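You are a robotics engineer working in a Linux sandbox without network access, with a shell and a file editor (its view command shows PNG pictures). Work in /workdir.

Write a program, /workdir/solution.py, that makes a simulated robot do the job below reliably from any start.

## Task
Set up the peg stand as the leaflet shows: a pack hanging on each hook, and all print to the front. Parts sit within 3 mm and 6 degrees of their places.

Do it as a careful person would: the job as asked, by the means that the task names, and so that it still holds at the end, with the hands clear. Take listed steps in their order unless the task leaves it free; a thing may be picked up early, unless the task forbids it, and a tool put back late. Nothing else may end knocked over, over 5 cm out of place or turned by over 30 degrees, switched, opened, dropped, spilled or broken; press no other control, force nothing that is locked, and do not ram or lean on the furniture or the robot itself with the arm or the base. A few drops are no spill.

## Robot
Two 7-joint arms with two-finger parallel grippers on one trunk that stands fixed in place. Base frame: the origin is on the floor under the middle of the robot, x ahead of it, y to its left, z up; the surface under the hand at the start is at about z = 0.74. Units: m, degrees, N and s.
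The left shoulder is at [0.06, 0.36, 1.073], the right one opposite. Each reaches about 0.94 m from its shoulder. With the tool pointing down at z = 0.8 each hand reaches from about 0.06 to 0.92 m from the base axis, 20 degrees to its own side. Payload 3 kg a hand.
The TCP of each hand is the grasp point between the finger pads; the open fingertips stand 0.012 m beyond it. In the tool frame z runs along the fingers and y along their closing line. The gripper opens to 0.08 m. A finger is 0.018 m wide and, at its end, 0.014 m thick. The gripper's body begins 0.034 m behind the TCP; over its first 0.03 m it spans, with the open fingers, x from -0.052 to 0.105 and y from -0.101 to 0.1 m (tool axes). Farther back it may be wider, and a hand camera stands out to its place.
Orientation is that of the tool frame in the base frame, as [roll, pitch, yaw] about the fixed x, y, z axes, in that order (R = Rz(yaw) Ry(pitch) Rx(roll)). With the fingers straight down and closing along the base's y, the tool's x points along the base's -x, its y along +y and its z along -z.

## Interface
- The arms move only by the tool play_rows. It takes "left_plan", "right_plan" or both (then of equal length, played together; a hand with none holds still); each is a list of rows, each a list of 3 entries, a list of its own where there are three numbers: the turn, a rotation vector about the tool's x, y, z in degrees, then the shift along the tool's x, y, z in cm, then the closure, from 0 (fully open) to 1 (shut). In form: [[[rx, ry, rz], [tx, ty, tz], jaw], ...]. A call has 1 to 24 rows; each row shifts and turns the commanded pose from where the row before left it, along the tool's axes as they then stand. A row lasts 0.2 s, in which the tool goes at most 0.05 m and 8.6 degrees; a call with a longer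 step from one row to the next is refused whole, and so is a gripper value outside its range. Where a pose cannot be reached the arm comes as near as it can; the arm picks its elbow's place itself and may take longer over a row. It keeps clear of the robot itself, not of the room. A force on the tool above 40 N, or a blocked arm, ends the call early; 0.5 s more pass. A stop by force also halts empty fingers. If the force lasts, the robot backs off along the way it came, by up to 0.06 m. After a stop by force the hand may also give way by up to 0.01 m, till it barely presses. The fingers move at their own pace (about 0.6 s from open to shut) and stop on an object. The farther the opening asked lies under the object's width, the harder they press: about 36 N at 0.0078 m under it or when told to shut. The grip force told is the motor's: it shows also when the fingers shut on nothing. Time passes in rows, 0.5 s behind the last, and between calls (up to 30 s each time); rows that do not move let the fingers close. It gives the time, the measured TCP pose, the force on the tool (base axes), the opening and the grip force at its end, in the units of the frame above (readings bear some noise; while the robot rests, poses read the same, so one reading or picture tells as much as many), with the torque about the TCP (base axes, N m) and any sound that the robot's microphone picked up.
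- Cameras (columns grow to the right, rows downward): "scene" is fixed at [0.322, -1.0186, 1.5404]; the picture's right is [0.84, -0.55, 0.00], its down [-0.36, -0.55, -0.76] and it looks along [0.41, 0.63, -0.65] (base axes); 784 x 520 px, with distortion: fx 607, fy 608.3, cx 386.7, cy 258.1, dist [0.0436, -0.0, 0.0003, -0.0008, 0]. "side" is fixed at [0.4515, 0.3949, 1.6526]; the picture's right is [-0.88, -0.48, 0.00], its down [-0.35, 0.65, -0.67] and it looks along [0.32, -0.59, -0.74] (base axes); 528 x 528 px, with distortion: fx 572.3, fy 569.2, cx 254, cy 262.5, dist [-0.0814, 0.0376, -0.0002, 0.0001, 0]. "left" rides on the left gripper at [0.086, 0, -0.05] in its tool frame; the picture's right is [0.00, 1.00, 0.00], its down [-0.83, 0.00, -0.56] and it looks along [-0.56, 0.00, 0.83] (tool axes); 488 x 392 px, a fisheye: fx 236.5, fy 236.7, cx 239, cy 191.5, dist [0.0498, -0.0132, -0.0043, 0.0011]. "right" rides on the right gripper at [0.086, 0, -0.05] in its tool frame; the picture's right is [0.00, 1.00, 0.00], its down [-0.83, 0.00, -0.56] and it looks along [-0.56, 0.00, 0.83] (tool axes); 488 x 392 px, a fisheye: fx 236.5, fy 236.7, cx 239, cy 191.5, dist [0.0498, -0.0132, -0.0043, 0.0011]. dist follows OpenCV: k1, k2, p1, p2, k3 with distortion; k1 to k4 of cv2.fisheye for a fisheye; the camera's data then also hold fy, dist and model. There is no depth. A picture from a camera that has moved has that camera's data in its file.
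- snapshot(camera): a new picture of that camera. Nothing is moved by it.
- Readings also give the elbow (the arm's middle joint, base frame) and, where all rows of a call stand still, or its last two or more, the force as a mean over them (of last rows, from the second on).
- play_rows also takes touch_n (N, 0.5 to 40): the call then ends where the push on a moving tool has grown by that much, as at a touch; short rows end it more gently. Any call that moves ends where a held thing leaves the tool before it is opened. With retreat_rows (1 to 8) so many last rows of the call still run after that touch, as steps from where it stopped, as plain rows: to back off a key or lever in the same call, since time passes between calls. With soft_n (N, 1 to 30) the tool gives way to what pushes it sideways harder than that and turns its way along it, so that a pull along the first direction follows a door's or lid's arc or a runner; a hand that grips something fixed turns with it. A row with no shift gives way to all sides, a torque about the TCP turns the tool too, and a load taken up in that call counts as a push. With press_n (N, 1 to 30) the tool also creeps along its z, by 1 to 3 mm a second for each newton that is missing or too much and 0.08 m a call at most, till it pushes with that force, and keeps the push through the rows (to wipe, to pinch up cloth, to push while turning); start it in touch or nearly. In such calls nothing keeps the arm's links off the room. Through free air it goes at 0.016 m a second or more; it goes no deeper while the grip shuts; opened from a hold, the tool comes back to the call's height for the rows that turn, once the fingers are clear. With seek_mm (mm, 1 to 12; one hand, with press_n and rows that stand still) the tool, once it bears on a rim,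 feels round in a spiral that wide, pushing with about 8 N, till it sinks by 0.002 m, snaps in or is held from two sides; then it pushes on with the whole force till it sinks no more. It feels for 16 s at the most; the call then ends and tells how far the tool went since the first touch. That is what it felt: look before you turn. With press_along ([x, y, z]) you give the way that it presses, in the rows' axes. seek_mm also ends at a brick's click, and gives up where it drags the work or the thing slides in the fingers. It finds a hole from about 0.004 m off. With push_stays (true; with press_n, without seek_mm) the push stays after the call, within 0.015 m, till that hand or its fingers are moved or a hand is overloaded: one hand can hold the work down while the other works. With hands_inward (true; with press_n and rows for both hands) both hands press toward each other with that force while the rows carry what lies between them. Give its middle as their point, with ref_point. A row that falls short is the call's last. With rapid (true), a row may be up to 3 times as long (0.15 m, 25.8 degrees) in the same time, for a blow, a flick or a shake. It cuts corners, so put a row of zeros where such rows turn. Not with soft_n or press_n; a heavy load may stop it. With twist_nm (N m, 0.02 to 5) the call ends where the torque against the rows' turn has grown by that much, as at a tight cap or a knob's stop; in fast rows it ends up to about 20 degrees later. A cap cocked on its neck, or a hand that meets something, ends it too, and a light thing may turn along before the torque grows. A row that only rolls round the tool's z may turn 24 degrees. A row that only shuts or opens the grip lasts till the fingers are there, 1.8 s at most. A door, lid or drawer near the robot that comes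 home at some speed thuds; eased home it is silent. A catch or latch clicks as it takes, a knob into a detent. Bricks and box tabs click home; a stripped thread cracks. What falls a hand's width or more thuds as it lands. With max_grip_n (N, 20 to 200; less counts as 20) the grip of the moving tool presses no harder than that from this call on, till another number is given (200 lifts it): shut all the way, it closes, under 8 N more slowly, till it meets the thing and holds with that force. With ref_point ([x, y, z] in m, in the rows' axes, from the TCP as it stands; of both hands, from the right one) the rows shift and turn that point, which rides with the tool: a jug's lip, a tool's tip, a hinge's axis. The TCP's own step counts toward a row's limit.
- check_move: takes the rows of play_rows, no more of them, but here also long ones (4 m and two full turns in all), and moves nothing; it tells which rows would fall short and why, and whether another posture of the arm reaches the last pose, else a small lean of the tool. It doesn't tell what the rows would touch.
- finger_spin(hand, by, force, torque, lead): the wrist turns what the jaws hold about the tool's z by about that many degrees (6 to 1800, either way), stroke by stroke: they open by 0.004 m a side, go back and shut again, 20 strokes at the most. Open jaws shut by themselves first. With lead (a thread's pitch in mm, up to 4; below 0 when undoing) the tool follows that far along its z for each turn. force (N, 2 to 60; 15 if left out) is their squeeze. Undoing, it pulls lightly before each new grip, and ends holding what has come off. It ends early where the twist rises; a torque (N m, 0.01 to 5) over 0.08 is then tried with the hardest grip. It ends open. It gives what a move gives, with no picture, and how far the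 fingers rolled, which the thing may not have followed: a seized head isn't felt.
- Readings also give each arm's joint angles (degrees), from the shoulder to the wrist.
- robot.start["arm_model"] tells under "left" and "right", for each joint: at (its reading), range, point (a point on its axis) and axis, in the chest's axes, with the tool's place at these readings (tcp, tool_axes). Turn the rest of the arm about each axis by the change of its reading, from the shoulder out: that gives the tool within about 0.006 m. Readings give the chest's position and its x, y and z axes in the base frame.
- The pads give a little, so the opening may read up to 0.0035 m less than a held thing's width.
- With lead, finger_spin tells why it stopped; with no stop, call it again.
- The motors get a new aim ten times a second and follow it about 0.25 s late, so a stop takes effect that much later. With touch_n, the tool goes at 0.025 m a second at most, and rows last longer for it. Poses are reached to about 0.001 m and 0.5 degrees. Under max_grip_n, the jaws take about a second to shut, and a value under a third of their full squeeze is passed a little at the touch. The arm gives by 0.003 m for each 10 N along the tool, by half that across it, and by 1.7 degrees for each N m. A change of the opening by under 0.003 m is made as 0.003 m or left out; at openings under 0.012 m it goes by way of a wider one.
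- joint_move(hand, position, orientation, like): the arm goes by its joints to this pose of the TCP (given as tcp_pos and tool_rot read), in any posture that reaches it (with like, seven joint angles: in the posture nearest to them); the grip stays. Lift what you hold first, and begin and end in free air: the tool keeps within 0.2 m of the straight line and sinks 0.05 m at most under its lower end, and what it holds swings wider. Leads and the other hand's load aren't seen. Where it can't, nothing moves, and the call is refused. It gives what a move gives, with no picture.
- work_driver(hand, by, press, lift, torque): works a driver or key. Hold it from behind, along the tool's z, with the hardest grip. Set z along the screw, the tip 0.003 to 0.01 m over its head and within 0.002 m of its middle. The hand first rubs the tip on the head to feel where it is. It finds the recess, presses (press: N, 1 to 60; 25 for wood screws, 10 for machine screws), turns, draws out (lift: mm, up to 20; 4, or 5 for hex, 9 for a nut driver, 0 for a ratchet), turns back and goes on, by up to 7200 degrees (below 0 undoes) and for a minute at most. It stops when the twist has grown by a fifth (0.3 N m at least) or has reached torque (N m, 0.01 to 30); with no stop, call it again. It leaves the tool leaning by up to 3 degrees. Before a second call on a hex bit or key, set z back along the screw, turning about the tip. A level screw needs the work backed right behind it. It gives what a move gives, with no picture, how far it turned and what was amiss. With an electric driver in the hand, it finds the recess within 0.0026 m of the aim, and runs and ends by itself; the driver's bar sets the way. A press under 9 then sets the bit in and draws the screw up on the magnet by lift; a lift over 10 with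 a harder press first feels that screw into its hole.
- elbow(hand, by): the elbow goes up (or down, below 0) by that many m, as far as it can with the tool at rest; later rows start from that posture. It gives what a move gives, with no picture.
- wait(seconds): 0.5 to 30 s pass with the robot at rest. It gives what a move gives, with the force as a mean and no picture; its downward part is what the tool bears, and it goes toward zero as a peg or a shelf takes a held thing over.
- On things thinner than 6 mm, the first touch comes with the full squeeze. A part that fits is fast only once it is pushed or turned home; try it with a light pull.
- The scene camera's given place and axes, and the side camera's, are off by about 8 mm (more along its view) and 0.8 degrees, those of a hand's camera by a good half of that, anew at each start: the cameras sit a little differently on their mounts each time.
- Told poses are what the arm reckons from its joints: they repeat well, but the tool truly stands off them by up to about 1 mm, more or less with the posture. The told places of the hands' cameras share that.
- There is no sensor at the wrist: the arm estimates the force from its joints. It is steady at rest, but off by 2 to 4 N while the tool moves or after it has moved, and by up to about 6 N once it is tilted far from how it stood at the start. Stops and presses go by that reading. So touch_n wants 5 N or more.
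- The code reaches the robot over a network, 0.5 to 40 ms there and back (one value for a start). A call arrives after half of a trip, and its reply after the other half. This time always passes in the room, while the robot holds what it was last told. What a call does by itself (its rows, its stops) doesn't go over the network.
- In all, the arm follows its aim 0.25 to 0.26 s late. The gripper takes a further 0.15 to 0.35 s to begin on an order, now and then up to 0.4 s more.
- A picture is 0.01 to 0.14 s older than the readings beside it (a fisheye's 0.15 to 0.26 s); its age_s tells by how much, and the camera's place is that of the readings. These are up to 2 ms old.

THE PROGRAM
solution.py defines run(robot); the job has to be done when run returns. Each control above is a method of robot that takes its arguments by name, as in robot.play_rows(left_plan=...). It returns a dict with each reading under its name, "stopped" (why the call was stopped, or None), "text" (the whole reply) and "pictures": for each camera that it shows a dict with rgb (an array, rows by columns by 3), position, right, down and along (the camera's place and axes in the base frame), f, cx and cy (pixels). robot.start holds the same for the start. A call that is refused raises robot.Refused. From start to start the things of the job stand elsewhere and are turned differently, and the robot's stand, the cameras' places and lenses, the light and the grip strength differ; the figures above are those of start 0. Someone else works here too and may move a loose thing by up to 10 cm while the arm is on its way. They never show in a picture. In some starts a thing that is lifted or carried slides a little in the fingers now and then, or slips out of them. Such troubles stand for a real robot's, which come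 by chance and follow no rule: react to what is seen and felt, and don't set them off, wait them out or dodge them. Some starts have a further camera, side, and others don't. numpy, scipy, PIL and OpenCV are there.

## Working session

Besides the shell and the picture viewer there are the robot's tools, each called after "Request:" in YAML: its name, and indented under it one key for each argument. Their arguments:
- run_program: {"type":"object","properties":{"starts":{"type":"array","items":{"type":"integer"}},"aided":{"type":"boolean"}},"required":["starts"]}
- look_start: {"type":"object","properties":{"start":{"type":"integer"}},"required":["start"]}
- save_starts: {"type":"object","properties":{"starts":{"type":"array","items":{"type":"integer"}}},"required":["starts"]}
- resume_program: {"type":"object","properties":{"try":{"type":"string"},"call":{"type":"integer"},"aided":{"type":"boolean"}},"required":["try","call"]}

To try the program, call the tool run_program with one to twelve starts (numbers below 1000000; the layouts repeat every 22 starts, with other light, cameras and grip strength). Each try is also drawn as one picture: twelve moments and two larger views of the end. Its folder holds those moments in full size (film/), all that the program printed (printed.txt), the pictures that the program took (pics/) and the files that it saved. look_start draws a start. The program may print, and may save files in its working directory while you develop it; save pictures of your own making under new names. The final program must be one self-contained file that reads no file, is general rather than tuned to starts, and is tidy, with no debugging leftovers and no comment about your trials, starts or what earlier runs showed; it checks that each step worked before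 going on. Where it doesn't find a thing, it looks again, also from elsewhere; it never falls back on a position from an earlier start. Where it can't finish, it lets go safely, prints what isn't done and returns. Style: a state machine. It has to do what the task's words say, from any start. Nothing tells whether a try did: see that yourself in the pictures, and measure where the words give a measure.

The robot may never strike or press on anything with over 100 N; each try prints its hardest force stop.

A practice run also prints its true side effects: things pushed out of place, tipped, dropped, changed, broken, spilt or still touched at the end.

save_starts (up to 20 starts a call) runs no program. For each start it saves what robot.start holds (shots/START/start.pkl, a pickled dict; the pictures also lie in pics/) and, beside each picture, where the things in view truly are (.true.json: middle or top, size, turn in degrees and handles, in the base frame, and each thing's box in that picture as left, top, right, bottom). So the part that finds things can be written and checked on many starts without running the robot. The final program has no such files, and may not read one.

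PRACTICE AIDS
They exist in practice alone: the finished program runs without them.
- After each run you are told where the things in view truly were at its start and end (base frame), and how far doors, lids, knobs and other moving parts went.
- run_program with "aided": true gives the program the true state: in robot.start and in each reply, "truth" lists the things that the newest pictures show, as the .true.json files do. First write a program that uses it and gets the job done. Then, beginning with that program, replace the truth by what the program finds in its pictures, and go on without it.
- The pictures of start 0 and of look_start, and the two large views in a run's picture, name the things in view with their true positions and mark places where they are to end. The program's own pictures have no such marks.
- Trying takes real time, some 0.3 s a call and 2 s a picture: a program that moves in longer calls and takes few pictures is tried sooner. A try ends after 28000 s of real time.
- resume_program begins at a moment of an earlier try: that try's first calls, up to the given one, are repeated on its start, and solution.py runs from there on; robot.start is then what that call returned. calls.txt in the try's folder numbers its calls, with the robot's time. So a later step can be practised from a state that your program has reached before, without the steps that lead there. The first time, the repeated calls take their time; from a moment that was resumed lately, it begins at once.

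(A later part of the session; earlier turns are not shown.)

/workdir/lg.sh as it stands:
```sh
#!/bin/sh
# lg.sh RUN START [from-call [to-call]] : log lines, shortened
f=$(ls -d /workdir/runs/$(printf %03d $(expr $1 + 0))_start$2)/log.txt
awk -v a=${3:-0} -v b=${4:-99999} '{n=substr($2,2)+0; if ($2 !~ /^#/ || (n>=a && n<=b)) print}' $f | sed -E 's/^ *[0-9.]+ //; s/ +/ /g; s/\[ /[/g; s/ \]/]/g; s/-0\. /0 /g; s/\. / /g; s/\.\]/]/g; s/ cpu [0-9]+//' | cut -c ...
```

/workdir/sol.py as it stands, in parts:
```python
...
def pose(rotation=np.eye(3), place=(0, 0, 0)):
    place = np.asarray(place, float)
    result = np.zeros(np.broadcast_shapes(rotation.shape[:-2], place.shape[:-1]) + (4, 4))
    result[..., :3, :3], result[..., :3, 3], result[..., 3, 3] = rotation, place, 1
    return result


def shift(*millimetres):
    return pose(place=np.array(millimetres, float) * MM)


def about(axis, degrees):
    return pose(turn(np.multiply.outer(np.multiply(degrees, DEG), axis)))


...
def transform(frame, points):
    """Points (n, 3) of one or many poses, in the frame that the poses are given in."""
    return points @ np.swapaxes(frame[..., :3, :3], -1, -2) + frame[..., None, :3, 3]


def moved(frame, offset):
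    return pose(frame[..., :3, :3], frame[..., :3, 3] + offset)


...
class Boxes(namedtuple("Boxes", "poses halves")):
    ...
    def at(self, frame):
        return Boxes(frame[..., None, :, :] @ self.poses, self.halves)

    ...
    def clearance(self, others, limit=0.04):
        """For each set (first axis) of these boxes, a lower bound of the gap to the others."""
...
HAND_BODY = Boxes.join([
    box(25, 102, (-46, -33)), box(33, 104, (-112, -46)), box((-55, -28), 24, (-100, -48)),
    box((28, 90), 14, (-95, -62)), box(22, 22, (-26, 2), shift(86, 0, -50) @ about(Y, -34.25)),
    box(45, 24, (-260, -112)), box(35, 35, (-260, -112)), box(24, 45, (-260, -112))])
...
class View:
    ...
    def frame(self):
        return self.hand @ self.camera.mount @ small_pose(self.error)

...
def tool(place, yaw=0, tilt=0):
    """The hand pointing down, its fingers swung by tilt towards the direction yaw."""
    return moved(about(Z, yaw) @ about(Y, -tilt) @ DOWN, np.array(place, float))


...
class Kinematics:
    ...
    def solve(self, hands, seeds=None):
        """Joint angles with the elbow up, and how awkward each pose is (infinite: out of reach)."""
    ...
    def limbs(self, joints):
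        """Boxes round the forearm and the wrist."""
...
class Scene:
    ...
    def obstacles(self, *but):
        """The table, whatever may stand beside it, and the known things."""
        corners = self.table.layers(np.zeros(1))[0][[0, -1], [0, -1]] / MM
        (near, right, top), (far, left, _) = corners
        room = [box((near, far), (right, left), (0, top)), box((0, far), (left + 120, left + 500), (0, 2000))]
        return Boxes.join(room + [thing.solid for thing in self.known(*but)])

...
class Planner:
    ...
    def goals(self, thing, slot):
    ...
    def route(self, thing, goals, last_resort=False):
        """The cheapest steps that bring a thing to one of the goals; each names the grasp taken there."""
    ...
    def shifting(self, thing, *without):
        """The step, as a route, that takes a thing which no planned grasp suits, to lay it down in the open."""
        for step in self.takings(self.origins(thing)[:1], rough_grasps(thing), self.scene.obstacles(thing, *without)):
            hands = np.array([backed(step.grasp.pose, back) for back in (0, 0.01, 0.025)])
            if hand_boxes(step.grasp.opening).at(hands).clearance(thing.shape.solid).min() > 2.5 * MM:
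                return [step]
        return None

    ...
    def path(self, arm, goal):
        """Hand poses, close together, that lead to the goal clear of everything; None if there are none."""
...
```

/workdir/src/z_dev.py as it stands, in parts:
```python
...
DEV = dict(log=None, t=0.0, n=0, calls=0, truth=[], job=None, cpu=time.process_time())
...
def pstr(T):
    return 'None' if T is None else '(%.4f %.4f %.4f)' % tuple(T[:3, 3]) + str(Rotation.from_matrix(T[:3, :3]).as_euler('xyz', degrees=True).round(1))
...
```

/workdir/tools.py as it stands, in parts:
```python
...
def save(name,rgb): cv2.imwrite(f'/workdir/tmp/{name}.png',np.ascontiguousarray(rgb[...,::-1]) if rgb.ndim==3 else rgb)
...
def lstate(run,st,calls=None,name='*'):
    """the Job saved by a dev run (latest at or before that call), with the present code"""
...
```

```bash
cd /workdir && sed -n 1,200p src/b_shapes.py
```

```text
# ---------------------------------------------------------------- shapes

def scatter(count):
    """Evenly spread points in the square from -1 to 1."""
    steps = np.arange(count)[:, None] + 0.5
    return np.hstack([steps / count, steps * 0.6180339887 % 1]) * 2 - 1


class Shape:
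    """A rigid shape with what is needed to find it: coloured surface points and edge points.

    parts: (box, colour or None if it varies); rods: (from, to, radius) in mm; prints: (box, colour) that recolour
    the surface inside them; rests: the turns in which it can stand or lie on a level top;
    flips: the turns that only its print gives away.
    """

    def __init__(self, parts, prints=(), rods=(), rod_colour=None, rests=(np.eye(4),), flips=(),
                 spacing=2.0, points=500):
        self.flips = np.array([np.eye(4), *flips])
        self.blocks = Boxes.join(part for part, _ in parts)
        self.shiny = Boxes.join(part for part, colour in parts if not colour)
        parts = parts + [(self._round_rod(*rod), rod_colour) for rod in rods]
        self.solid = Boxes.join(part for part, _ in parts)
        signs = np.array(list(itertools.product((-1, 1), repeat=3)))
        self.corners = transform(self.solid.poses, signs * self.solid.halves[:, None]).reshape(-1, 3)
        self.rests = np.array([moved(rest, -Z * min(transform(rest, self.corners)[:, 2].min(), 0)) for rest in rests])
        self._cover(parts, prints, points)
        self._outline(rods, spacing * MM)
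        self.radius = length(self.corners - self.middle).max()

    @staticmethod
    def _round_rod(start, end, radius):
        start, end = np.array(start) * MM, np.array(end) * MM
        frame = pose(turn(swing(Z, unit(end - start))), (start + end) / 2)
        return box(0.7 * radius, 0.7 * radius, length(end - start) / 2 / MM, frame)

    def _cover(self, parts, prints, count):
        faces = [(frame, half, axis, side, colour) for (((frame,), (half,)), colour) in parts
                 for axis in range(3) for side in (-1, 1) if colour]
        areas = [4 * half.prod() / half[axis] for _, half, axis, _, _ in faces]
        columns = []
        for (frame, half, axis, side, colour), area in zip(faces, areas):
            n = max(3, round(count * area / sum(areas)))
            across = sorted(set(range(3)) - {axis}, key=lambda k: -half[k])
            local = np.full((n, 3), float(side))
            local[:, across] = scatter(n)
            columns.append((transform(frame, local * half), np.tile(side * frame[:3, axis], (n, 1)),
                            np.full(n, area / n), np.full(n, colour, object)))
        points, normals, areas, colours = map(np.concatenate, zip(*columns))
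        for region, colour in prints:
            colours[region.contain(points)] = colour
        bare = ~self.blocks.contain(points + 0.1 * MM * normals)
        self.points, self.normals, self.areas = points[bare], normals[bare], areas[bare]
        self.palette = sorted(set(colours[bare]))
        self.colours = np.array([self.palette.index(colour) for colour in colours[bare]])
        self.middle = np.average(self.points, axis=0, weights=self.areas)

    def _outline(self, rods, spacing):
        columns = []

        def along(start, end):
            n = max(2, round(length(end - start) / spacing))
            return start + np.outer((np.arange(n) + 0.5) / n, end - start)

        def add(points, direction, outward, radius=0.0):
            columns.append((points, *(np.tile(way, (len(points), 1)) for way in (unit(direction), outward)),
                            np.full(len(points), radius)))

        for frame, half in zip(*self.blocks):
            for axis, u, v in itertools.product(range(3), (-1, 1), (-1, 1)):
                a, b, c = (frame[:3, (axis + k) % 3] * half[(axis + k) % 3] for k in range(3))
                middle = frame[:3, 3] + u * b + v * c
                points = along(middle - a, middle + a)
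                filled = sum(self.blocks.contain(points + 0.1 * MM * (i * unit(b) + j * unit(c)))
                             for i in (-1, 1) for j in (-1, 1))
                add(points[filled == 1], a, u * unit(b) + v * unit(c))
        for start, end, radius in rods:
            start, end = np.array(start) * MM, np.array(end) * MM
            for side in (radius, -radius):
                add(along(start, end), end - start, np.zeros(3), side * MM)
        self.edge_points, self.edge_ways, self.edge_outwards, self.edge_radii = map(np.concatenate, zip(*columns))
        self.spacing = spacing


HOOK_PITCH = 85
BASE_TOP = 12
BAR_TOP = 164
POST_TOP = 216
SLOT_FLOOR = 200.4
RACK_PITCH = 65
RACK_TOP = 50
PRONG_DROP = 21.8
PRONG_REACH = 67.5
PRONG_SAG = 1.2
PACK_HEIGHT = 106.2
HOLE_MIDDLE = 91.3
HANG_HEIGHT = 96.2
HOLE_TOP = 98.5
PACK_AHEAD = 35
HEADER_HALF = 140
HEADER_HEIGHT = 70
HOLDER_FLOOR = 6
HOLDER_TOP = 21

LYING = [about(Y, 90), about(Y, -90), about(X, 90), about(X, -90)]

FRAME = Shape(
    [(box((-110.4, 30), 150.2, (5.4, BASE_TOP)), "dark"), (box(3.1, 127.6, (136.3, BAR_TOP)), None)]
    + [(part, "dark") for side in (-1, 1) for part in (
        box(7.6, (127.6 * side, 146.8 * side), (BASE_TOP, SLOT_FLOOR)),
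        box((2.3, 7.6), (127.6 * side, 146.8 * side), (SLOT_FLOOR, POST_TOP)),
        box((-7.6, -2.3), (127.6 * side, 146.8 * side), (SLOT_FLOOR, POST_TOP)),
        box(2.3, (140.5 * side, 146.8 * side), (SLOT_FLOOR, POST_TOP)))]
    + [(box(3, (10.9 * side, 16.5 * side), (BAR_TOP, 171.5), shift(0, k * HOOK_PITCH, 0)), "dark")
       for k in (-1, 0, 1) for side in (-1, 1)],
    spacing=2.5, points=1200)

RACK = Shape([(box(20, 105, (0, 5)), "brown"), (box(3, 90, (5, RACK_TOP)), "brown")], spacing=3)

HOOK = Shape(
    [(box(3.3, 9.8, (4.8, 19.8)), "white"), (box(7.3, 9.9, (0, 4.8)), "white"),
     (box((-7.3, -3.5), 9.9, (-29.7, 0)), "white"), (box((3.4, 7.3), 9.9, (-19, 0)), "white")],
    rods=[((-7.3, 0, -PRONG_DROP), (-56, 0, -PRONG_DROP), 1.2), ((-56, 0, -PRONG_DROP), (-PRONG_REACH, 0, -18), 1.2)],
    rod_colour="label", rests=[np.eye(4), about(Y, -150), about(Y, 90)] + LYING[2:], spacing=1.2, points=450)

PACKS = {colour: Shape(
    [(box(9.7, 22.6, (0, 78.2)), colour), (box(1.1, 22.6, (78.2, 86.4)), colour),
     (box(1.1, 22.6, (HOLE_TOP, PACK_HEIGHT)), colour)]
    + [(part, colour) for side in (-1, 1) for part in (
        box(1.1, (7.9 * side, 22.6 * side), (86.4, HOLE_TOP)),
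        box(1.1, (0, 10 * side), (0, 4.5), shift(0, 0, HOLE_TOP) @ about(X, -27 * side)))],
    prints=[(box((9.6, 11), 23, (0, 78.2)), "label")], rests=[np.eye(4)] + LYING, flips=[about(Z, 180)], points=700)
    for colour in ("red", "blue", "yellow")}


def header_board(bottom):
    """The header's part and its prints, with its lower edge at that height."""
    base = shift(0, 0, bottom)
    return ([(box(2, HEADER_HALF, (0, HEADER_HEIGHT), base), "pale")],
            [(box((-3, -1.9), HEADER_HALF, (0, HEADER_HEIGHT), base), "pink"),
             (box((-3, -1.9), 114, (39, 60), base), "title")])


HEADER = Shape(*header_board(0), rests=[np.eye(4), about(X, 180)] + LYING[:2], spacing=3, points=1000,
               flips=[about(Z, 180)] + [shift(0, 0, HEADER_HEIGHT) @ about(axis, 180) for axis in (X, Y)])

HOLDER_PARTS = [(box(15, 160, (0, HOLDER_FLOOR)), "brown")] + [
    (box((2.5 * side, 8 * side), 146, (HOLDER_FLOOR, HOLDER_TOP)), "brown") for side in (-1, 1)]
HOLDER = Shape(HOLDER_PARTS, spacing=4)
FULL_HOLDER = Shape(HOLDER_PARTS + header_board(HOLDER_FLOOR)[0], header_board(HOLDER_FLOOR)[1], spacing=4, points=1200)

LEAFLET = Shape([(box((0, 3), 210, (0, 300), shift(0, 0, 4) @ about(Y, 30)), "paper"),
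                 (box((0, 190), 210, (0, 3)), None)], spacing=8, points=900)

FINGERTIP = 12
FINGER_HALF = 9
HAND_BODY = Boxes.join([
    box(25, 102, (-46, -33)), box(33, 104, (-112, -46)), box((-55, -28), 24, (-100, -48)),
    box((28, 90), 14, (-95, -62)), box(22, 22, (-26, 2), shift(86, 0, -50) @ about(Y, -34.25)),
    box(45, 24, (-260, -112)), box(35, 35, (-260, -112)), box(24, 45, (-260, -112))])


def finger_boxes(width):
    """The fingers in the tool's frame, the jaws being that far apart."""
    inner = width / 2 / MM
    return Boxes.join(part for side in (-1, 1) for part in (
        box(FINGER_HALF, (side * inner, side * (inner + 14)), (-10, FINGERTIP)),
        box(10.5, (side * (inner + 1), side * (inner + 21)), (-22, -10)),
        box(10.5, (side * (inner + 8), side * (inner + 28)), (-36, -22))))


def hand_boxes(width):
    return Boxes.join([finger_boxes(width), HAND_BODY])


class Thing:
    """A thing in the room; its pose is None while its place is not known."""

    def __init__(self, name, shape):
        self.name, self.shape = name, shape
        self.pose = self.last_pose = self.carrier = None
        self.is_dim = False

    def lose(self):
        if self.pose is not None:
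            self.pose, self.last_pose = None, self.pose

    @property
    def middle(self):
        return transform(self.pose, self.shape.middle[None])[0]

    @property
    def outline(self):
        return transform(self.pose, self.shape.corners[::3])

    @property
    def solid(self):
        return self.shape.solid.at(self.pose)
```

```bash
cd /workdir && cat t_fall5.py | head -60; echo ------; cat tmp/t6.py | head -40; echo -----; sed -n 1,385p src/g_skills.py | grep -n "    def "
```

```text
"""t_fall5.py kind seed n x0 x1 y0 y1: things in random rests near the frame; route, else drag/shift; else with neighbours taken away"""
import sys; sys.path.insert(0,'/workdir')
from tools import *
import time
kind=sys.argv[1]; rng=np.random.default_rng(int(sys.argv[2])); N=int(sys.argv[3]); x0,x1,y0,y1=map(float,sys.argv[4:8]); C={}
def jobfor(run,st,slot):
    if (run,st,slot) not in C:
        for f in sorted(glob.glob(rundir(run,st)+'state_*_plan.bin')):
            S,job=lstate(run,st,int(f.split('state_')[1][:4]),'plan')
            if kind in job.task.thing.name and job.task.slot==slot and not job.task.thing.carrier: break
        C[run,st,slot]=S,job
    return C[run,st,slot]
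n={}
for k in range(N):
    run,st=41,[111,122,126,127,114,117,120,129][rng.integers(8)]; slot=None if kind=='header' else int(rng.integers(3))
    S,job=jobfor(run,st,slot); S.DEV['job']=job; S.DEV['log']=open('/dev/null','w'); th=job.task.thing; sc=job.scene; pl=job.planner
    for arm in job.skills.arms: arm.pose=S.PARKED[arm.side]; arm.joints=arm.kinematics.solve(arm.pose[None])[0][0]; arm.held=None
    th.carrier=None; F=sc.frame.pose[:3,3]
    while True:
        ri=rng.integers(len(th.shape.rests)); p=F+[rng.uniform(x0,x1),rng.uniform(y0,y1),0]
        P=S.about(S.Z,rng.uniform(0,360))@th.shape.rests[ri]; mid=S.transform(P,th.shape.middle[None])[0]
        ok=False
        for z in (S.TABLE_Z+.0003,S.TABLE_Z+.0125):
            th.pose=S.moved(P,np.r_[p[:2]-mid[:2],z]); g=th.solid.clearance(S.Boxes.join(t.solid for t in sc.known(th)))[0]
            if g>0 and (z<S.TABLE_Z+.005 or g<.002 and sc.is_over_frame(th)): ok=True; break
        if ok and sc.table.margin(th.middle)>.02 and not (kind!='header' and ri==0): break
    t=time.time(); txt='%d %s slot %s rest %d rel %s'%(k,st,slot,ri,((th.middle-F)*1e3).round()[:2]); res=''; gone=[]
    near=sorted((o for o in sc.parts if o is not th and S.length(o.middle-th.middle)<.2+o.shape.radius/2),key=lambda o:S.length(o.middle-th.middle)+.3*sc.is_over_frame(o))
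    while True:
        r=pl.route(th,pl.goals(*job.task))
        if r: res+='route'; break
        if pl.dragging(th): res+='drag'; break
        d=pl.shifting(th)
        if d: res+='shift'; txt+=' tilt %.0f'%np.degrees(np.arccos(-(th.pose@d[0].grasp.pose)[2,2])); break
        if not near: res='NONE'; break
        o=near.pop(0); res+=o.name.split()[-1][:2].upper()+('!' if sc.is_over_frame(o) else '')+'-'; gone.append((o,o.pose)); o.pose=None
    for o,p in gone: o.pose=p
    n[res]=n.get(res,0)+1
    if res!='route': print(txt,res,'%.0fs'%(time.time()-t),flush=True)
print(n)
------
import sys; sys.path.insert(0,'/workdir')
from tools import *
for run,st in ((48,166),):
    for f in sorted(glob.glob(rundir(run,st)+'state_*_plan.bin'))[::-1]:
        m,job=lstate(run,st,int(f.split('state_')[1][:4]),'plan'); sc=job.scene; th=sc.header
        if job.task.thing is th and not th.carrier and sc.is_in_holder(th): break
    for dx,tilt in ((46,85),(60,90)):
        P=sc.holder.pose@m.shift(dx,-8,5 if tilt<90 else 2)@m.about(m.Y,tilt)@m.about(m.X,180)@m.shift(0,0,-35); th.pose=P; p=job.planner
        m.DEV['log']=open('/dev/null','w'); r=p.route(th,p.goals(th,None)) or p.dragging(th); m.DEV['log']=sys.stdout
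        print(st,(th.middle*1e3).round(),'route/drag' if r else '',end=' '); p.towing(th)
tk=p.takings
def t(sites,grasps,obs):
    s=sites[0]; a=job.skills.left; H=np.array([s.way[0]@g.pose for g in grasps]); st=a.kinematics.solve(H)[1]
    print('way',((np.array(s.way)-s.way[0])[[1,-1],:2,3]*1e3).round().tolist(),'reachable',np.isfinite(st).sum(),'of',len(H))
    ok=np.isfinite(st)
    for w in s.way[:2]+s.way[-1:]:
        H=np.array([w@g.pose for g in grasps])[ok]
        if len(H): print(' fingers',(m.finger_boxes(0).at(H).clearance(obs)*1e3).round(1)[:8],'body',(m.HAND_BODY.at(H).clearance(obs)*1e3).round(1)[:8])
    return tk(sites,grasps,obs)
p.takings=t; p.towing(th)
-----
19:    def __init__(self, robot):
28:    def try_travel(self, arm, goal):
39:    def travel(self, arm, goal):
43:    def park(self, arm):
48:    def get_ready(self, arm):
54:    def withdraw(self, arm):
63:    def survey(self, offset):
78:    def make_out(self, views):
93:    def face(self, arm, points, distance, preference):
97:    def look_around(self, points, distance, count):
104:        def preference(ways):
113:    def watch(self, arm, *later_poses):
121:    def looks(self, arm):
124:    def inspect(self, arm, base=None):
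140:    def align(self, arm, base, relative):
155:    def grasp(self, thing, step, views=()):
160:        def hand():
163:        def look_again():
200:    def pick(self, thing, step):
217:    def hand_over(self, thing, step):
228:    def drag(self, thing, step):
246:    def release(self, arm):
250:    def put(self, thing, site):
276:    def set_down(self, arm, way):
283:    def seat_hook(self, arm, base, way):
288:        def hands(*corners):
291:        def height_now():
310:    def hang_pack(self, arm, way):
318:    def insert_header(self, arm, way):
347:    def lay_aside(self, arm):
357:    def check(self, thing, arm):
366:    def examine(self, things, distance, count):
379:    def search(self, thing, radius):
```

```bash
cd /workdir && sed -n 140,276p src/d_arm.py
```

```text
    def hold_as(self, facing):
        """Note how the held thing sits in the hand, and which way round: as it was taken to be, or flipped."""
        self.grasp = self.grasp._replace(pose=inverse(facing) @ self.held.pose @ self.grasp.pose)
        self.held.pose = facing
        self.hold(self.held)

    def clamped(self, frame):
        """The nearest pose of the held thing that lies flat between the pads."""
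        meant, closing, tcp = frame @ self.grasp.pose, self.pose[:3, 1], self.pose[:3, 3]
        flat = nudged(frame, np.r_[0, 0, 0, swing(meant[:3, 1], closing)], tcp)
        return moved(flat, closing * (closing @ (tcp - (flat @ self.grasp.pose)[:3, 3])))

    def may_hold(self, frame):
        """Whether the held thing can have slid to this pose."""
        slide = length((frame @ inverse(self.grip))[:3, 3] - self.pose[:3, 3])
        return slide < (15 if self.held.shape is HOOK else 35) * MM

    def slack(self, down=4, aside=0, pivot=3):
        """How far the held thing may have moved (mm, degrees): it slides, mostly down, and turns between the pads."""
        closing, lever = self.pose[:3, 1], self.held.middle - self.pose[:3, 3]
        slides = [np.r_[(Z - closing * closing[2]) * down * MM, 0, 0, 0],
                  np.r_[np.cross(Z, closing) * aside * MM, 0, 0, 0],
                  np.r_[np.cross(closing, lever), closing] * pivot * DEG]
        return np.linalg.cholesky(sum(np.outer(slide, slide) for slide in slides) + spread_of(0.4, 0.4, 0.3, 0.3) ** 2)

    def carrying(self, thing_poses):
        """The hand's poses that put the held thing at those poses."""
        return thing_poses @ inverse(self.grip)

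    def _play(self, rows, **options):
        reply = self.robot.play_rows(**{self.side + "_plan": rows}, **options)
        self.read(reply)
        if reply["stopped"]:
            self.aim = self.pose
        if self.held and ("left the tool" in (reply["stopped"] or "") or self.is_empty):
            thing, self.aim = self.held, self.pose
            self.let_go()
            if not thing.carrier:
                thing.lose()
            raise Trouble(f"the {thing.name} slipped out of the fingers")
        return reply["stopped"]

    def _still_row(self):
        return [[0, 0, 0], [0, 0, 0], self.closure]

    def _rows(self, hands, step, corners):
        rows, last = [], self.aim
        for hand in hands:
            rotation, offset = turn_vector(inverse(last) @ hand), hand[:3, 3] - last[:3, 3]
            count = math.ceil(max(length(offset) / step, length(rotation) / min(8 * DEG, 5 * step), 1e-6))
            for k in range(count):
                axes = last[:3, :3] @ turn(rotation * k / count)
                rows.append([(rotation / count / DEG).tolist(), (offset @ axes / count * 100).tolist(), self.closure])
            if corners:
                rows.append(self._still_row())
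            last = hand
        return rows

    def _arrive(self, goal):
        """Later rows start from the goal, unless the arm fell short of it."""
        is_reached = length(goal[:3, 3] - self.pose[:3, 3]) < 8 * MM and angle_between(goal, self.pose) < 5
        self.aim = goal if is_reached else self.pose

    def feel(self, hands, step=0.004, touch=8):
        """Go slowly through these poses till a touch; tell whether there was one."""
        rows = self._rows(hands, step, corners=False)
        for first in range(0, len(rows), 24):
            if self._play(rows[first:first + 24], touch_n=touch):
                return True
        self._arrive(hands[-1])
        return False

    def push(self, hands, step=0.01, corners=True):
        """Go through these poses, also against a light contact."""
        rows = self._rows(hands, step, corners)
        for first in range(0, len(rows), 24):
            stopped = self._play(rows[first:first + 24])
            if stopped:
                raise Trouble(f"the {self.side} arm was stopped: {stopped}")
        self._arrive(hands[-1])

    def move(self, hands, step=0.01, corners=True):
        """Go through these poses in free air, and see that the last one is reached."""
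        goal = hands[-1]
        for _ in range(3):
            self.push(hands, step, corners)
            error = self.pose[:3, 3] - goal[:3, 3]
            if length(error) < 2 * MM and angle_between(self.pose, goal) < 0.8:
                self.aim = nudged(goal, 0.35 * np.r_[error, turn_vector(self.pose @ inverse(goal))], goal[:3, 3])
                return
            self.aim, hands = self.pose, [goal]
            if length(error) > 0.03 or angle_between(self.pose, goal) > 10:
                break
        if length(error) > 4 * MM or angle_between(self.pose, goal) > 2:
            raise FellShort(f"the {self.side} arm fell short of a pose")

    def wipe(self, offsets, force):
        """Slide the fingertips through level offsets from where they are, while they press down."""
        rows = self._rows(moved(self.aim, offsets), 0.004, corners=False)
        for first in range(0, len(rows), 20):
            down = (-self.pose[2, :3]).tolist()
            if self._play([self._still_row()] * 4 + rows[first:first + 20], press_n=force, press_along=down):
                break
        self.aim = self.pose

    def jaws(self, width, **options):
        self.closure = float(np.clip(1 - width / FULL_OPENING, 0, 1))
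        self._play([self._still_row()] * 3, **options)

    def pinch(self):
        """Shut the jaws by small steps till they just press, for a thing that a firm grip would dent."""
        for width in np.arange(max(self.grasp.width - 4 * MM, 0), -3 * MM, -3.2 * MM):
            self.jaws(width, max_grip_n=GENTLE_GRIP)
            if self.squeeze > 5 or self.width < self.grasp.least_width:
                break

    def let_go(self):
        thing, self.held = self.held, None
        thing.carrier = self.other if self.other.held is thing else None
        self.jaws(self.grasp.opening)

    def straighten(self):
        """Bring the elbow back over the arm. The hand must be in free air."""
        if self.is_twisted:
            (joints,), _ = self.kinematics.solve(self.pose[None])
            angles = Rotation.from_matrix(self.pose[:3, :3]).as_euler("xyz", degrees=True)
            self.read(self.robot.joint_move(hand=self.side, position=self.pose[:3, 3].tolist(),
                                            orientation=angles.tolist(), like=(joints / DEG).tolist()))
            self.aim = self.pose

    def look(self):
        """A picture from the hand's camera, once the hand has come to rest."""
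        self._play([self._still_row()])
        picture = self.robot.snapshot(camera=self.side)["pictures"][self.side]
        self.camera = self.camera or Camera(picture, self.pose)
        robot_parts = Boxes.join([finger_boxes(self.width).at(self.pose), self.other.solid])
        return View(self.camera, picture["rgb"], self.pose, robot_parts)
```

```bash
cd /workdir && cat > tmp/t7.py <<'E'
import sys; sys.path.insert(0,'/workdir')
from tools import *
m,job=lstate(57,225,26,'plan'); m.DEV['job']=job; m.DEV['log']=open('/dev/null','w')
sc,p,th=job.scene,job.planner,job.task.thing
P=m.about(m.Z,-6)@th.shape.rests[1]; c=(P@m.shift(-30,0,-5))[:3,3]
th.pose=m.moved(P,np.r_[0.889-c[0],-0.335-c[1],m.TABLE_Z+.0003]); print(m.pstr(th.pose),(th.pose@m.shift(-30,0,-5))[:3,3],'frame',m.pstr(sc.frame.pose))
C=m.transform(th.pose,th.shape.corners); print('x range',C[:,0].min(),C[:,0].max(),'top',C[:,2].max())
print('route',bool(p.route(th,p.goals(*job.task))),'shift',bool(p.shifting(th)))
obs=sc.obstacles(th)
np.set_printoptions(precision=1,suppress=True)
for a in job.skills.arms:
  res=[]
  for x in (C[:,0].min()+.002,C[:,0].min()+.01):
    T=np.array([m.tool((x,-.333,m.TABLE_Z+.017),yaw,t)@m.about(m.Z,r) for yaw in range(-90,91,10) for t in (0,3,6,9,12,15,20,26,34,44,50,55,60,65,70,74,78) for r in range(0,360,30)])
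    K=[(yaw,t,r) for yaw in range(-90,91,10) for t in (0,3,6,9,12,15,20,26,34,44,50,55,60,65,70,74,78) for r in range(0,360,30)]
    j,s=a.kinematics.solve(T); ok=np.isfinite(s)
    if not ok.any(): continue
    b=m.HAND_BODY.at(T[ok]).clearance(obs)*1e3; l=a.kinematics.limbs(j[ok]).clearance(obs)*1e3
    for i in np.argsort(-np.minimum(b,l))[:6]: print(a.side,'%.3f'%x,K[np.nonzero(ok)[0][i]],'body %.1f limb %.1f'%(b[i],l[i]))
E
timeout 500 python tmp/t7.py
```

```text
(0.8607 -0.3320 0.7591)[180. -30. 174.] [ 0.9 -0.3  0.7] frame (0.7999 -0.2500 0.7400)[-0. -0. -0.]
x range 0.8469628847313182 0.9284738404430541 top 0.7830682574873297
route False shift False
right 0.849 (-40, 55, 180) body -12.5 limb -5.8
right 0.849 (-30, 6, 150) body -13.1 limb -12.6
right 0.849 (-30, 6, 60) body -13.1 limb -12.6
right 0.849 (-30, 6, 330) body -13.1 limb -12.7
right 0.849 (-30, 6, 240) body -13.1 limb -12.7
right 0.849 (-30, 55, 180) body -14.2 limb 9.7
right 0.857 (-40, 55, 180) body -12.5 limb -12.6
right 0.857 (-30, 9, 150) body -12.4 limb -15.3
right 0.857 (-30, 9, 60) body -12.4 limb -15.4
right 0.857 (-30, 9, 240) body -12.4 limb -15.4
right 0.857 (-30, 9, 330) body -12.4 limb -15.4
right 0.857 (-40, 9, 120) body -14.6 limb -16.7
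```

```bash
cd /workdir && sed -n 1,18p src/g_skills.py; sed -n 113,154p src/g_skills.py; sed -n 246,346p src/g_skills.py; sed -n 30,52p runs/056_start225/calls.txt | tr '\n' ';'
```

```text
# ---------------------------------------------------------------- skills

PARKED = {"left": tool((0.42, 0.33, 1.10)), "right": tool((0.42, -0.5, 1.10))}
SURVEY_POSTS = {
    "right": [tool((0.55, -0.30, 1.07), 0, -5), tool((0.58, 0.07, 1.05), 15), tool((0.73, -0.13, 1.11), -70),
              tool((0.56, -0.63, 1.05), -5, -5), tool((0.74, -0.67, 1.09), 75)],
    "left": [tool((0.58, 0.08, 1.05), -15), tool((0.72, 0.21, 1.07), -75, 5), tool((0.68, -0.07, 1.07), 20)]}
DRAG_FORCE = 10
BEFORE_FRAME = 140
HEADER_SIDESTEPS = [(0, 0), (0.4, 0), (-0.4, 0), (0, 0.6), (0, -0.6), (0.8, 0.3), (-0.8, -0.3), (0.4, -0.9),
                    (-0.4, 0.9), (1.3, 0), (-1.3, 0), (0, 0)]


class Skills:
    """The steps that the job is made of. Each checks itself and raises Trouble where it fails."""

    def watch(self, arm, *later_poses):
        """A hand sees what it holds edge-on, so the other hand is brought to look from the side."""
        thing, closing = arm.held, arm.pose[:3, 1]
        points = transform(np.array([thing.pose, *later_poses]), thing.shape.points[::12]).reshape(-1, 3)
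        if not arm.other.held and self.face(arm.other, points, 0.14 + thing.shape.radius, lambda ways: (
                4 * ramp(abs(ways @ closing), 0.85, 0.2) + 4 * ramp(ways[:, 2], 0.5, 0.2))):
            self.watcher = arm.other

    def looks(self, arm):
        return [arm.look()] + ([self.watcher.look()] if self.watcher is arm.other else [])

    def inspect(self, arm, base=None):
        """Measure how the held thing sits in the hand, and with it the thing that it is to go on."""
        scene, thing, views = self.scene, arm.held, self.looks(arm)
        if base:
            expected = base.pose
            scene.measure({base: SURE}, views)
            if not is_near(base, expected, 8, 4):
                raise Trouble(f"the {base.name} has moved")
        if scene.is_in_sight(thing, views):
            expected = thing.pose
            if not scene.track(thing, views, base):
                raise Trouble(f"the {thing.name} can't be made out in the hand")
            if angle_between(thing.pose, expected) > 135:
                raise Trouble(f"the {thing.name} is the wrong way round in the hand")
        return views

    def align(self, arm, base, relative):
        """Bring the held thing to a pose that is given in the axes of another thing."""
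        for _ in range(3):
            self.inspect(arm, base)
            goal = base.pose @ relative
            close = is_near(arm.held, goal, 3, 3)
            if not is_near(arm.held, goal, 15, 12):
                break
            arm.move([arm.carrying(goal)], step=0.005)
            if close:
                return
        raise Trouble(f"the {arm.held.name} keeps moving in the hand")

    # ---- taking

    def release(self, arm):
        arm.let_go()
        arm.feel([backed(arm.aim, STAND_OFF)], step=0.005, touch=15)

    def put(self, thing, site):
        """Bring the held thing to a site, let go there and draw back. The frame is neared from its front."""
        arm, scene = thing.carrier, self.scene
        base = scene.rack if site.kind == "rack" else scene.frame
        way, grip = inverse(base.pose) @ np.array(site.way), arm.grip
        self.park(arm.other)
        if site.kind in ("bar", "posts"):
            self.try_travel(arm, arm.carrying(base.pose @ shift(-BEFORE_FRAME, 0, 0) @ way[-1]))
        self.travel(arm, arm.carrying(site.way[-1]))
        self.watch(arm, site.way[0])
        if scene.drop_missing(self.inspect(arm)):
            raise Trouble("something has been moved")
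        if length(arm.grip[:3, 3] - grip[:3, 3]) > 2 * MM or angle_between(arm.grip, grip) > 3:
            if np.isinf(self.planner.costs_as_held(arm, [site])[0]):
                raise Trouble(f"the {thing.name} has slid in the fingers")
        if site.kind == "table":
            self.set_down(arm, site.way)
        elif site.kind == "prong":
            self.hang_pack(arm, way)
        elif site.kind == "posts":
            self.insert_header(arm, way)
        else:
            self.seat_hook(arm, base, way)
        self.release(arm)
        return arm

    def set_down(self, arm, way):
        arm.move([arm.carrying(way[-1])])
        arm.feel([arm.carrying(moved(way[0], 12 * MM * Z))], touch=10)
        arm.feel([arm.carrying(moved(way[0], -1.5 * MM * Z))], step=0.002, touch=6)
        if arm.held.pose[2, 3] - way[0][2, 3] > 5 * MM:
            raise Trouble(f"the {arm.held.name} came down on something")

    def seat_hook(self, arm, base, way):
        """Put the longer front plate over the edge first, draw it up to the edge, then go down between the studs."""
        hook, seat, offset = arm.held, way[0], np.zeros(3)
        sidesteps = iter([1.3, -2.6, 3.7, -4.8])

        def hands(*corners):
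            return [arm.carrying(base.pose @ seat @ shift(*offset + [x, 0, height])) for x, height in corners]

        def height_now():
            return (inverse(base.pose @ seat) @ hook.pose)[2, 3] / MM

        self.align(arm, base, way[-1] @ shift(-2, 0, 0))
        if arm.feel(hands((-2, 25)), step=0.002, touch=7):
            raise Trouble("the hook came down on the edge")
        self.align(arm, base, seat @ shift(-1, 0, 24))
        for attempt in range(6):
            start = min(height_now() + 3, 24)
            arm.push(hands((0, start)) if start < 16 else hands((0.7, 24)), step=0.003)
            arm.feel(hands((0, -2)) if start < 16 else hands((0.7, 15), (0, 13), (0, -2)), step=0.0015, touch=10)
            self.inspect(arm)
            if height_now() < (3.5 if self.watcher else 5 + attempt) or attempt == 5:
                break
            arm.push([moved(arm.pose, 3 * MM * Z)], step=0.003)
            offset += [0.7, 0, 0] if height_now() > 17 else [0, next(sidesteps, 0), 0]
        if height_now() > 14:
            raise Trouble("the hook doesn't go down on its seat")

    def hang_pack(self, arm, way):
        frame = self.scene.frame
        self.align(arm, frame, way[-1])
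        if arm.feel(arm.carrying(frame.pose @ way[-2:0:-1]), step=0.005):
            raise Trouble(f"the {arm.held.name} caught on the hook")
        self.align(arm, frame, way[1])
        arm.feel([arm.carrying(frame.pose @ way[0])], step=0.002)

    def insert_header(self, arm, way):
        """Come down on the posts. Where an end stays on its rim, ease off and try a little to the side."""
        frame, header, seat = self.scene.frame, arm.held, way[0]
        self.align(arm, frame, way[2])
        arm.feel([arm.carrying(frame.pose @ way[1])], step=0.003)
        self.align(arm, frame, way[1])
        left, last_slope, is_in_slots = 0, 0, False
        for back, aside in HEADER_SIDESTEPS:
            now = inverse(frame.pose @ seat) @ header.pose
            height, slope = now[2, 3] / MM, now[2, 1]
            higher_end = height + HEADER_HALF * abs(slope)
            if higher_end < (7 if is_in_slots else 2.5):
                return
            if abs(now[1, 3]) > 8 * MM:
                break
            is_in_slots = higher_end < 11
            if is_in_slots:
                goal = moved(arm.pose, -(height + 1.5) * MM * Z)
            else:
                if abs(slope) > 0.6 * DEG:
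                    left -= np.sign(slope) * (0.3 if slope * last_slope < 0 else 0.6)
                    aside, last_slope = 0, slope
                aim = frame.pose @ seat @ shift(back, left + aside, 0)
                arm.push([arm.carrying(aim @ shift(0, 0, min(height + 2, 20)) @ about(X, slope / DEG))], step=0.003)
                goal = arm.carrying(aim @ shift(0, 0, -1.5))
            arm.feel([goal], step=0.0015, touch=6)
            self.inspect(arm, frame)
        raise Trouble("the header doesn't go into its slots")

30 67.1 s play_rows;31 67.8 s play_rows;32 68.5 s play_rows;33 68.5 s snapshot;34 69.9 s play_rows;35 72.0 s play_rows;36 72.7 s play_rows;37 72.8 s snapshot;38 73.9 s play_rows;39 75.6 s play_rows;40 76.3 s play_rows;41 76.4 s snapshot;42 77.8 s play_rows;43 79.3 s play_rows;44 82.0 s play_rows;45 86.0 s play_rows;46 87.7 s play_rows;47 89.4 s play_rows;48 92.6 s play_rows;49 93.3 s play_rows;50 93.4 s snapshot;51 97.2 s play_rows;52 97.9 s play_rows;
```

```bash
cd /workdir && python - <<'E'
import json,glob
from PIL import Image
fs=sorted(glob.glob('runs/056_start225/pics/0[4-6]*_right.png'))
print(fs)
ims=[Image.open(f) for f in fs][:6]
W=Image.new('RGB',(488*3,392*2))
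for i,im in enumerate(ims): W.paste(im,(488*(i%3),392*(i//3)))
W.save('tmp/a.png')
for f in fs[:6]:
    j=json.load(open(f[:-4]+'.json')); print(f[-13:],[round(x,3) for x in j.get('position',[])])
E
./lg.sh 57 225 42 91 | cut -c1-150 | head -40
```

```text
['runs/056_start225/pics/041_right.png', 'runs/056_start225/pics/046_right.png', 'runs/056_start225/pics/050_right.png', 'runs/056_start225/pics/062_right.png', 'runs/056_start225/pics/066_right.png']
041_right.png [0.708, -0.062, 0.946]
046_right.png [0.709, -0.073, 0.913]
050_right.png [0.708, -0.082, 0.891]
062_right.png [0.625, -0.397, 1.007]
066_right.png [0.755, -0.12, 1.094]
#42 PLAN ('hook', 2) mem 264
#42 route bar lean0 right 
#42 PUT ('hook', 2) mem 264
#49 follow hook [12, 13] True [1.21, 1.27] moved [-0.3 0.3 -6.3 -0.2 -0.3 0.1] ERR [-0.8 0.7 1.3] yaw 0.1 tilt 0.7/2
#49 follow hook [12, 13] True [1.29, 1.27] moved [0.3 -0.8 -0.4 -2.4 0 0] ERR [-0.6 -0.2 0.9] yaw 0.2 tilt 2.7/2
#49 track hook [12, 13] True moved [-0.3 -0.1 -6.7 -2.6 -0.5 0.2] ERR [-0.7 0 0.8] yaw 0.2 tilt 2.7/2
#53 follow hook [14, 15] True [1.26, 1.27] moved [0.1 0.1 -0.1 -0.1 0.2 -0.1] ERR [-0.6 0.2 0.8] yaw 0.1 tilt 2.8/2
#53 measure hook [14, 15] met 0.73 moved [0.3 -0.2 -0.2 0 0 0] ERR [-0.6 0 0.6] yaw 0.2 tilt 2.7/2
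#53 measure frame [14, 15] met 0.76 moved [-0.2 0.1 0.1 0 0 0] ERR [0.1 0.6 0] yaw -0.1 tilt 0.2/0
#53 track hook [14, 15] True moved [0.2 0 -0.2 0 0.1 -0] ERR [-0.6 0 0.6] yaw 0.2 tilt 2.7/2
#58 follow hook [16, 17] True [1.23, 1.24] moved [-0.1 0.2 0.2 0.1 0 -0.1] ERR [0.1 -0.3 1.5] yaw 0.5 tilt 0.2/1
#58 measure hook [16, 17] met 0.69 moved [0.2 -0.1 -0.1 0 -0.2 0] ERR [0.2 -0.4 1.1] yaw 0.6 tilt 0.4/1
#58 measure frame [16, 17] met 0.78 moved [-0.2 0.1 0.1 0 0 -0] ERR [0.2 0.6 -0.1] yaw -0.1 tilt 0.2/0
#58 track hook [16, 17] True moved [0 0.1 0 0.2 -0.4 -0] ERR [0.2 -0.4 1.1] yaw 0.6 tilt 0.4/1
#64 follow hook [18, 19] True [1.24, 1.24] moved [-0.1 0.1 0.1 -0.3 0.6 -0.1] ERR [-0.7 0.2 0.7] yaw -0.1 tilt 0.5/1
#64 measure hook [18, 19] met 0.69 moved [0.1 -0.1 -0.2 -0.1 0.1 -0] ERR [-0.6 0.1 0.3] yaw -0.1 tilt 0.3/1
#64 measure frame [18, 19] met 0.76 moved [-0.1 0 0.1 0 0 0] ERR [0.2 0.7 0] yaw -0.1 tilt 0.1/0
#64 track hook [18, 19] True moved [0 0 -0.2 -0.3 0.3 -0.1] ERR [-0.6 0.1 0.3] yaw -0.1 tilt 0.3/1
#67 feel right True left [0.2 0.1 8.4 0.1 -0.1 -0] F [0.2 -1 -1.1]
#71 follow hook [20, 21] True [1.09, 1.07] moved [-0.3 0.4 0.5 1 0.6 -0.2] ERR [-0.1 0.5 1.1] yaw -0.2 tilt 1.1/2
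#71 track hook [20, 21] True moved [-0.2 0.4 0.3 1 0.3 -0.2] ERR [-0.1 0.5 0.7] yaw -0.3 tilt 1.1/2
#74 feel right True left [0 0.8 10.5 -0.2 0.2 0.2] F [-0.5 -0.5 0.1]
#78 follow hook [22, 23] True [1.15, 1.15] moved [-0.1 0.3 0.3 0.6 0.4 -0.1] ERR [-0.1 -0.1 1.2] yaw 0.1 tilt 0.6/2
#78 track hook [22, 23] True moved [-0.2 0.2 0.2 0.5 0.4 -0.1] ERR [-0.2 -0.1 1] yaw -0.0 tilt 0.5/2
#81 feel right False left [-0.4 0.3 4 0.1 -0.1 0.1] F [-1.8 2.2 8.1]
#85 follow hook [24, 25] True [0.95, 0.97] moved [0.1 0.2 0 0.5 -0.2 0.1] ERR [-0.1 -0.1 1] yaw 0.1 tilt 0.7/1
#85 track hook [24, 25] True moved [-0.1 0.1 0.1 0.3 -0.1 0] ERR [-0.3 -0.1 1.1] yaw 0.0 tilt 0.5/1
#87 CHECK ('hook', 2) mem 264
#91 follow hook [26, 27] True [1.15, 1.14] moved [-0.4 0.3 -0.2 -0.7 -0.6 0.3] ERR [-0.7 1 0.6] yaw 0.3 tilt 0.9/1
#91 measure hook [26, 27] met 0.79 moved [0.8 -0.3 -0.9 -0.2 -0.5 -0.2] ERR [0.2 0.8 -0.6] yaw 0.1 tilt 1.4/1
#91 measure frame [26, 27] met 0.76 moved [0.2 0.1 -0.3 0 0 0] ERR [0.4 0.7 -0.3] yaw -0.1 tilt 0.1/0
#91 CHOOSE ('hook', 2) mem 264
#91 PLAN ('hook', 1) mem 264
#91 route origin lean0 right x[0 2 22] from[0 -50 87] cam[0 9 5] | bar lean0 right 
#91 PICK ('hook', 1) mem 264
```

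```bash
cd /workdir && nproc && sed -n 28,42p src/g_skills.py && cat tools.py | head -30; for s in 1 2 3; do (OMP_NUM_THREADS=1 OPENBLAS_NUM_THREADS=1 timeout 540 python t_fall5.py hook $s 12 0.035 0.13 -0.16 0.16 > tmp/h$s.txt 2>&1 &) ; done; sleep 5; while pgrep -f t_fall5 >/dev/null; do sleep 5; done; cat tmp/h[123].txt
```

```text
2
    def try_travel(self, arm, goal):
        path = [goal] if self.scene.frame.pose is None else self.planner.path(arm, goal)
        if not path:
            return False
        self.watcher = None
        try:
            arm.move(path, step=0.035, corners=False)
        except FellShort:
            return False
        return True

    def travel(self, arm, goal):
        if not self.try_travel(arm, goal):
            raise Trouble(f"the {arm.side} arm can't get to where it is needed")

import os; os.environ["OMP_NUM_THREADS"]=os.environ["OPENBLAS_NUM_THREADS"]="1"
import pickle, json, numpy as np, cv2, glob, os
def start(n): return pickle.load(open(f'/workdir/shots/{n}/start.pkl','rb'))
def truth(n):
    th={}
    out=[]
    for f in sorted(glob.glob(f'/workdir/shots/{n}/pics/*.true.json')):
        for t in json.load(open(f))['things']:
            k=(t['name'],tuple(t['centre']))
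            if k not in th: th[k]=t
    return sorted(th.values(),key=lambda t:(t['name'],t['centre'][1]))
def save(name,rgb): cv2.imwrite(f'/workdir/tmp/{name}.png',np.ascontiguousarray(rgb[...,::-1]) if rgb.ndim==3 else rgb)
def grid(ims,cols):
    h=max(i.shape[0] for i in ims); w=max(i.shape[1] for i in ims)
    rows=(len(ims)+cols-1)//cols
    o=np.zeros((rows*h,cols*w,3),np.uint8)
    for k,i in enumerate(ims):
        if i.ndim==2: i=np.dstack([i]*3)
        o[k//cols*h:k//cols*h+i.shape[0],k%cols*w:k%cols*w+i.shape[1]]=i
    return o
import sys; sys.path.insert(0,'/workdir/src')
from x_base import Cam, rv, Rz, Ry, Rx, tool
def shot(run,name,st='*'): return pickle.load(open(sorted(glob.glob(f'/workdir/runs/{run:03d}_start{st}/'))[0]+name+'.pkl','rb'))
def virt(c,target,span,size=600,up=(0,0,1)):
    """pinhole view from camera c towards target covering span metres at the target"""
    d=np.array(target)-c.p; D=np.linalg.norm(d); z=d/D
    x=np.cross(z,up); x/=np.linalg.norm(x); y=np.cross(z,x)
    f=size*D/span
    v=Cam(dict(position=c.p,right=x,down=y,along=z,f=f,cx=size/2-.5,cy=size/2-.5))
    uu,vv=np.meshgrid(np.arange(size),np.arange(size))
0 127 slot 1 rest 4 rel [ 75. 105.] NONE 2s
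1 117 slot 1 rest 4 rel [ 73. -95.] NONE 2s
2 122 slot 0 rest 3 rel [104.  13.] NONE 3s
3 129 slot 2 rest 2 rel [109.  36.] tilt 15 shift 1s
4 114 slot 1 rest 2 rel [116.  30.] NONE 3s
5 117 slot 1 rest 4 rel [83.  3.] NONE 2s
6 111 slot 0 rest 2 rel [100.  92.] NONE 4s
7 120 slot 1 rest 3 rel [118.  -9.] NONE 2s
8 120 slot 2 rest 1 rel [ 127. -112.] NONE 1s
9 126 slot 2 rest 3 rel [  91. -152.] NONE 2s
10 127 slot 1 rest 4 rel [114. 123.] NONE 2s
11 126 slot 0 rest 3 rel [ 113. -107.] NONE 2s
{'NONE': 11, 'shift': 1}
0 120 slot 0 rest 1 rel [ 104. -100.] NONE 4s
1 114 slot 0 rest 1 rel [  88. -112.] NONE 5s
2 117 slot 2 rest 4 rel [  72. -100.] NONE 2s
3 117 slot 1 rest 2 rel [120.  88.] tilt 30 shift 1s
4 129 slot 2 rest 1 rel [ 101. -126.] NONE 3s
5 127 slot 2 rest 1 rel [119.  58.] NONE 1s
6 114 slot 1 rest 2 rel [84. 30.] NONE 3s
7 127 slot 0 rest 2 rel [120.  36.] NONE 3s
8 127 slot 1 rest 2 rel [120. 107.] NONE 2s
9 127 slot 2 rest 4 rel [91. 85.] NONE 2s
10 126 slot 0 rest 2 rel [124.  80.] NONE 2s
11 129 slot 1 rest 2 rel [  88. -147.] NONE 2s
{'NONE': 11, 'shift': 1}
0 120 slot 0 rest 1 rel [76. -7.] NONE 4s
1 117 slot 2 rest 3 rel [97. 63.] NONE 1s
2 126 slot 2 rest 1 rel [ 98. 138.] NONE 2s
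3 111 slot 1 rest 3 rel [63. 77.] NONE 3s
4 117 slot 0 rest 1 rel [97. 58.] NONE 3s
5 120 slot 2 rest 2 rel [107. 121.] NONE 3s
6 114 slot 2 rest 3 rel [  81. -113.] NONE 2s
7 127 slot 2 rest 1 rel [118. -72.] NONE 1s
8 127 slot 1 rest 3 rel [106.  21.] NONE 2s
9 127 slot 0 rest 4 rel [ 93. 151.] NONE 2s
10 126 slot 2 rest 4 rel [  70. -133.] tilt 45 shift 1s
11 111 slot 2 rest 2 rel [116. 149.] NONE 2s
{'NONE': 11, 'shift': 1}
```

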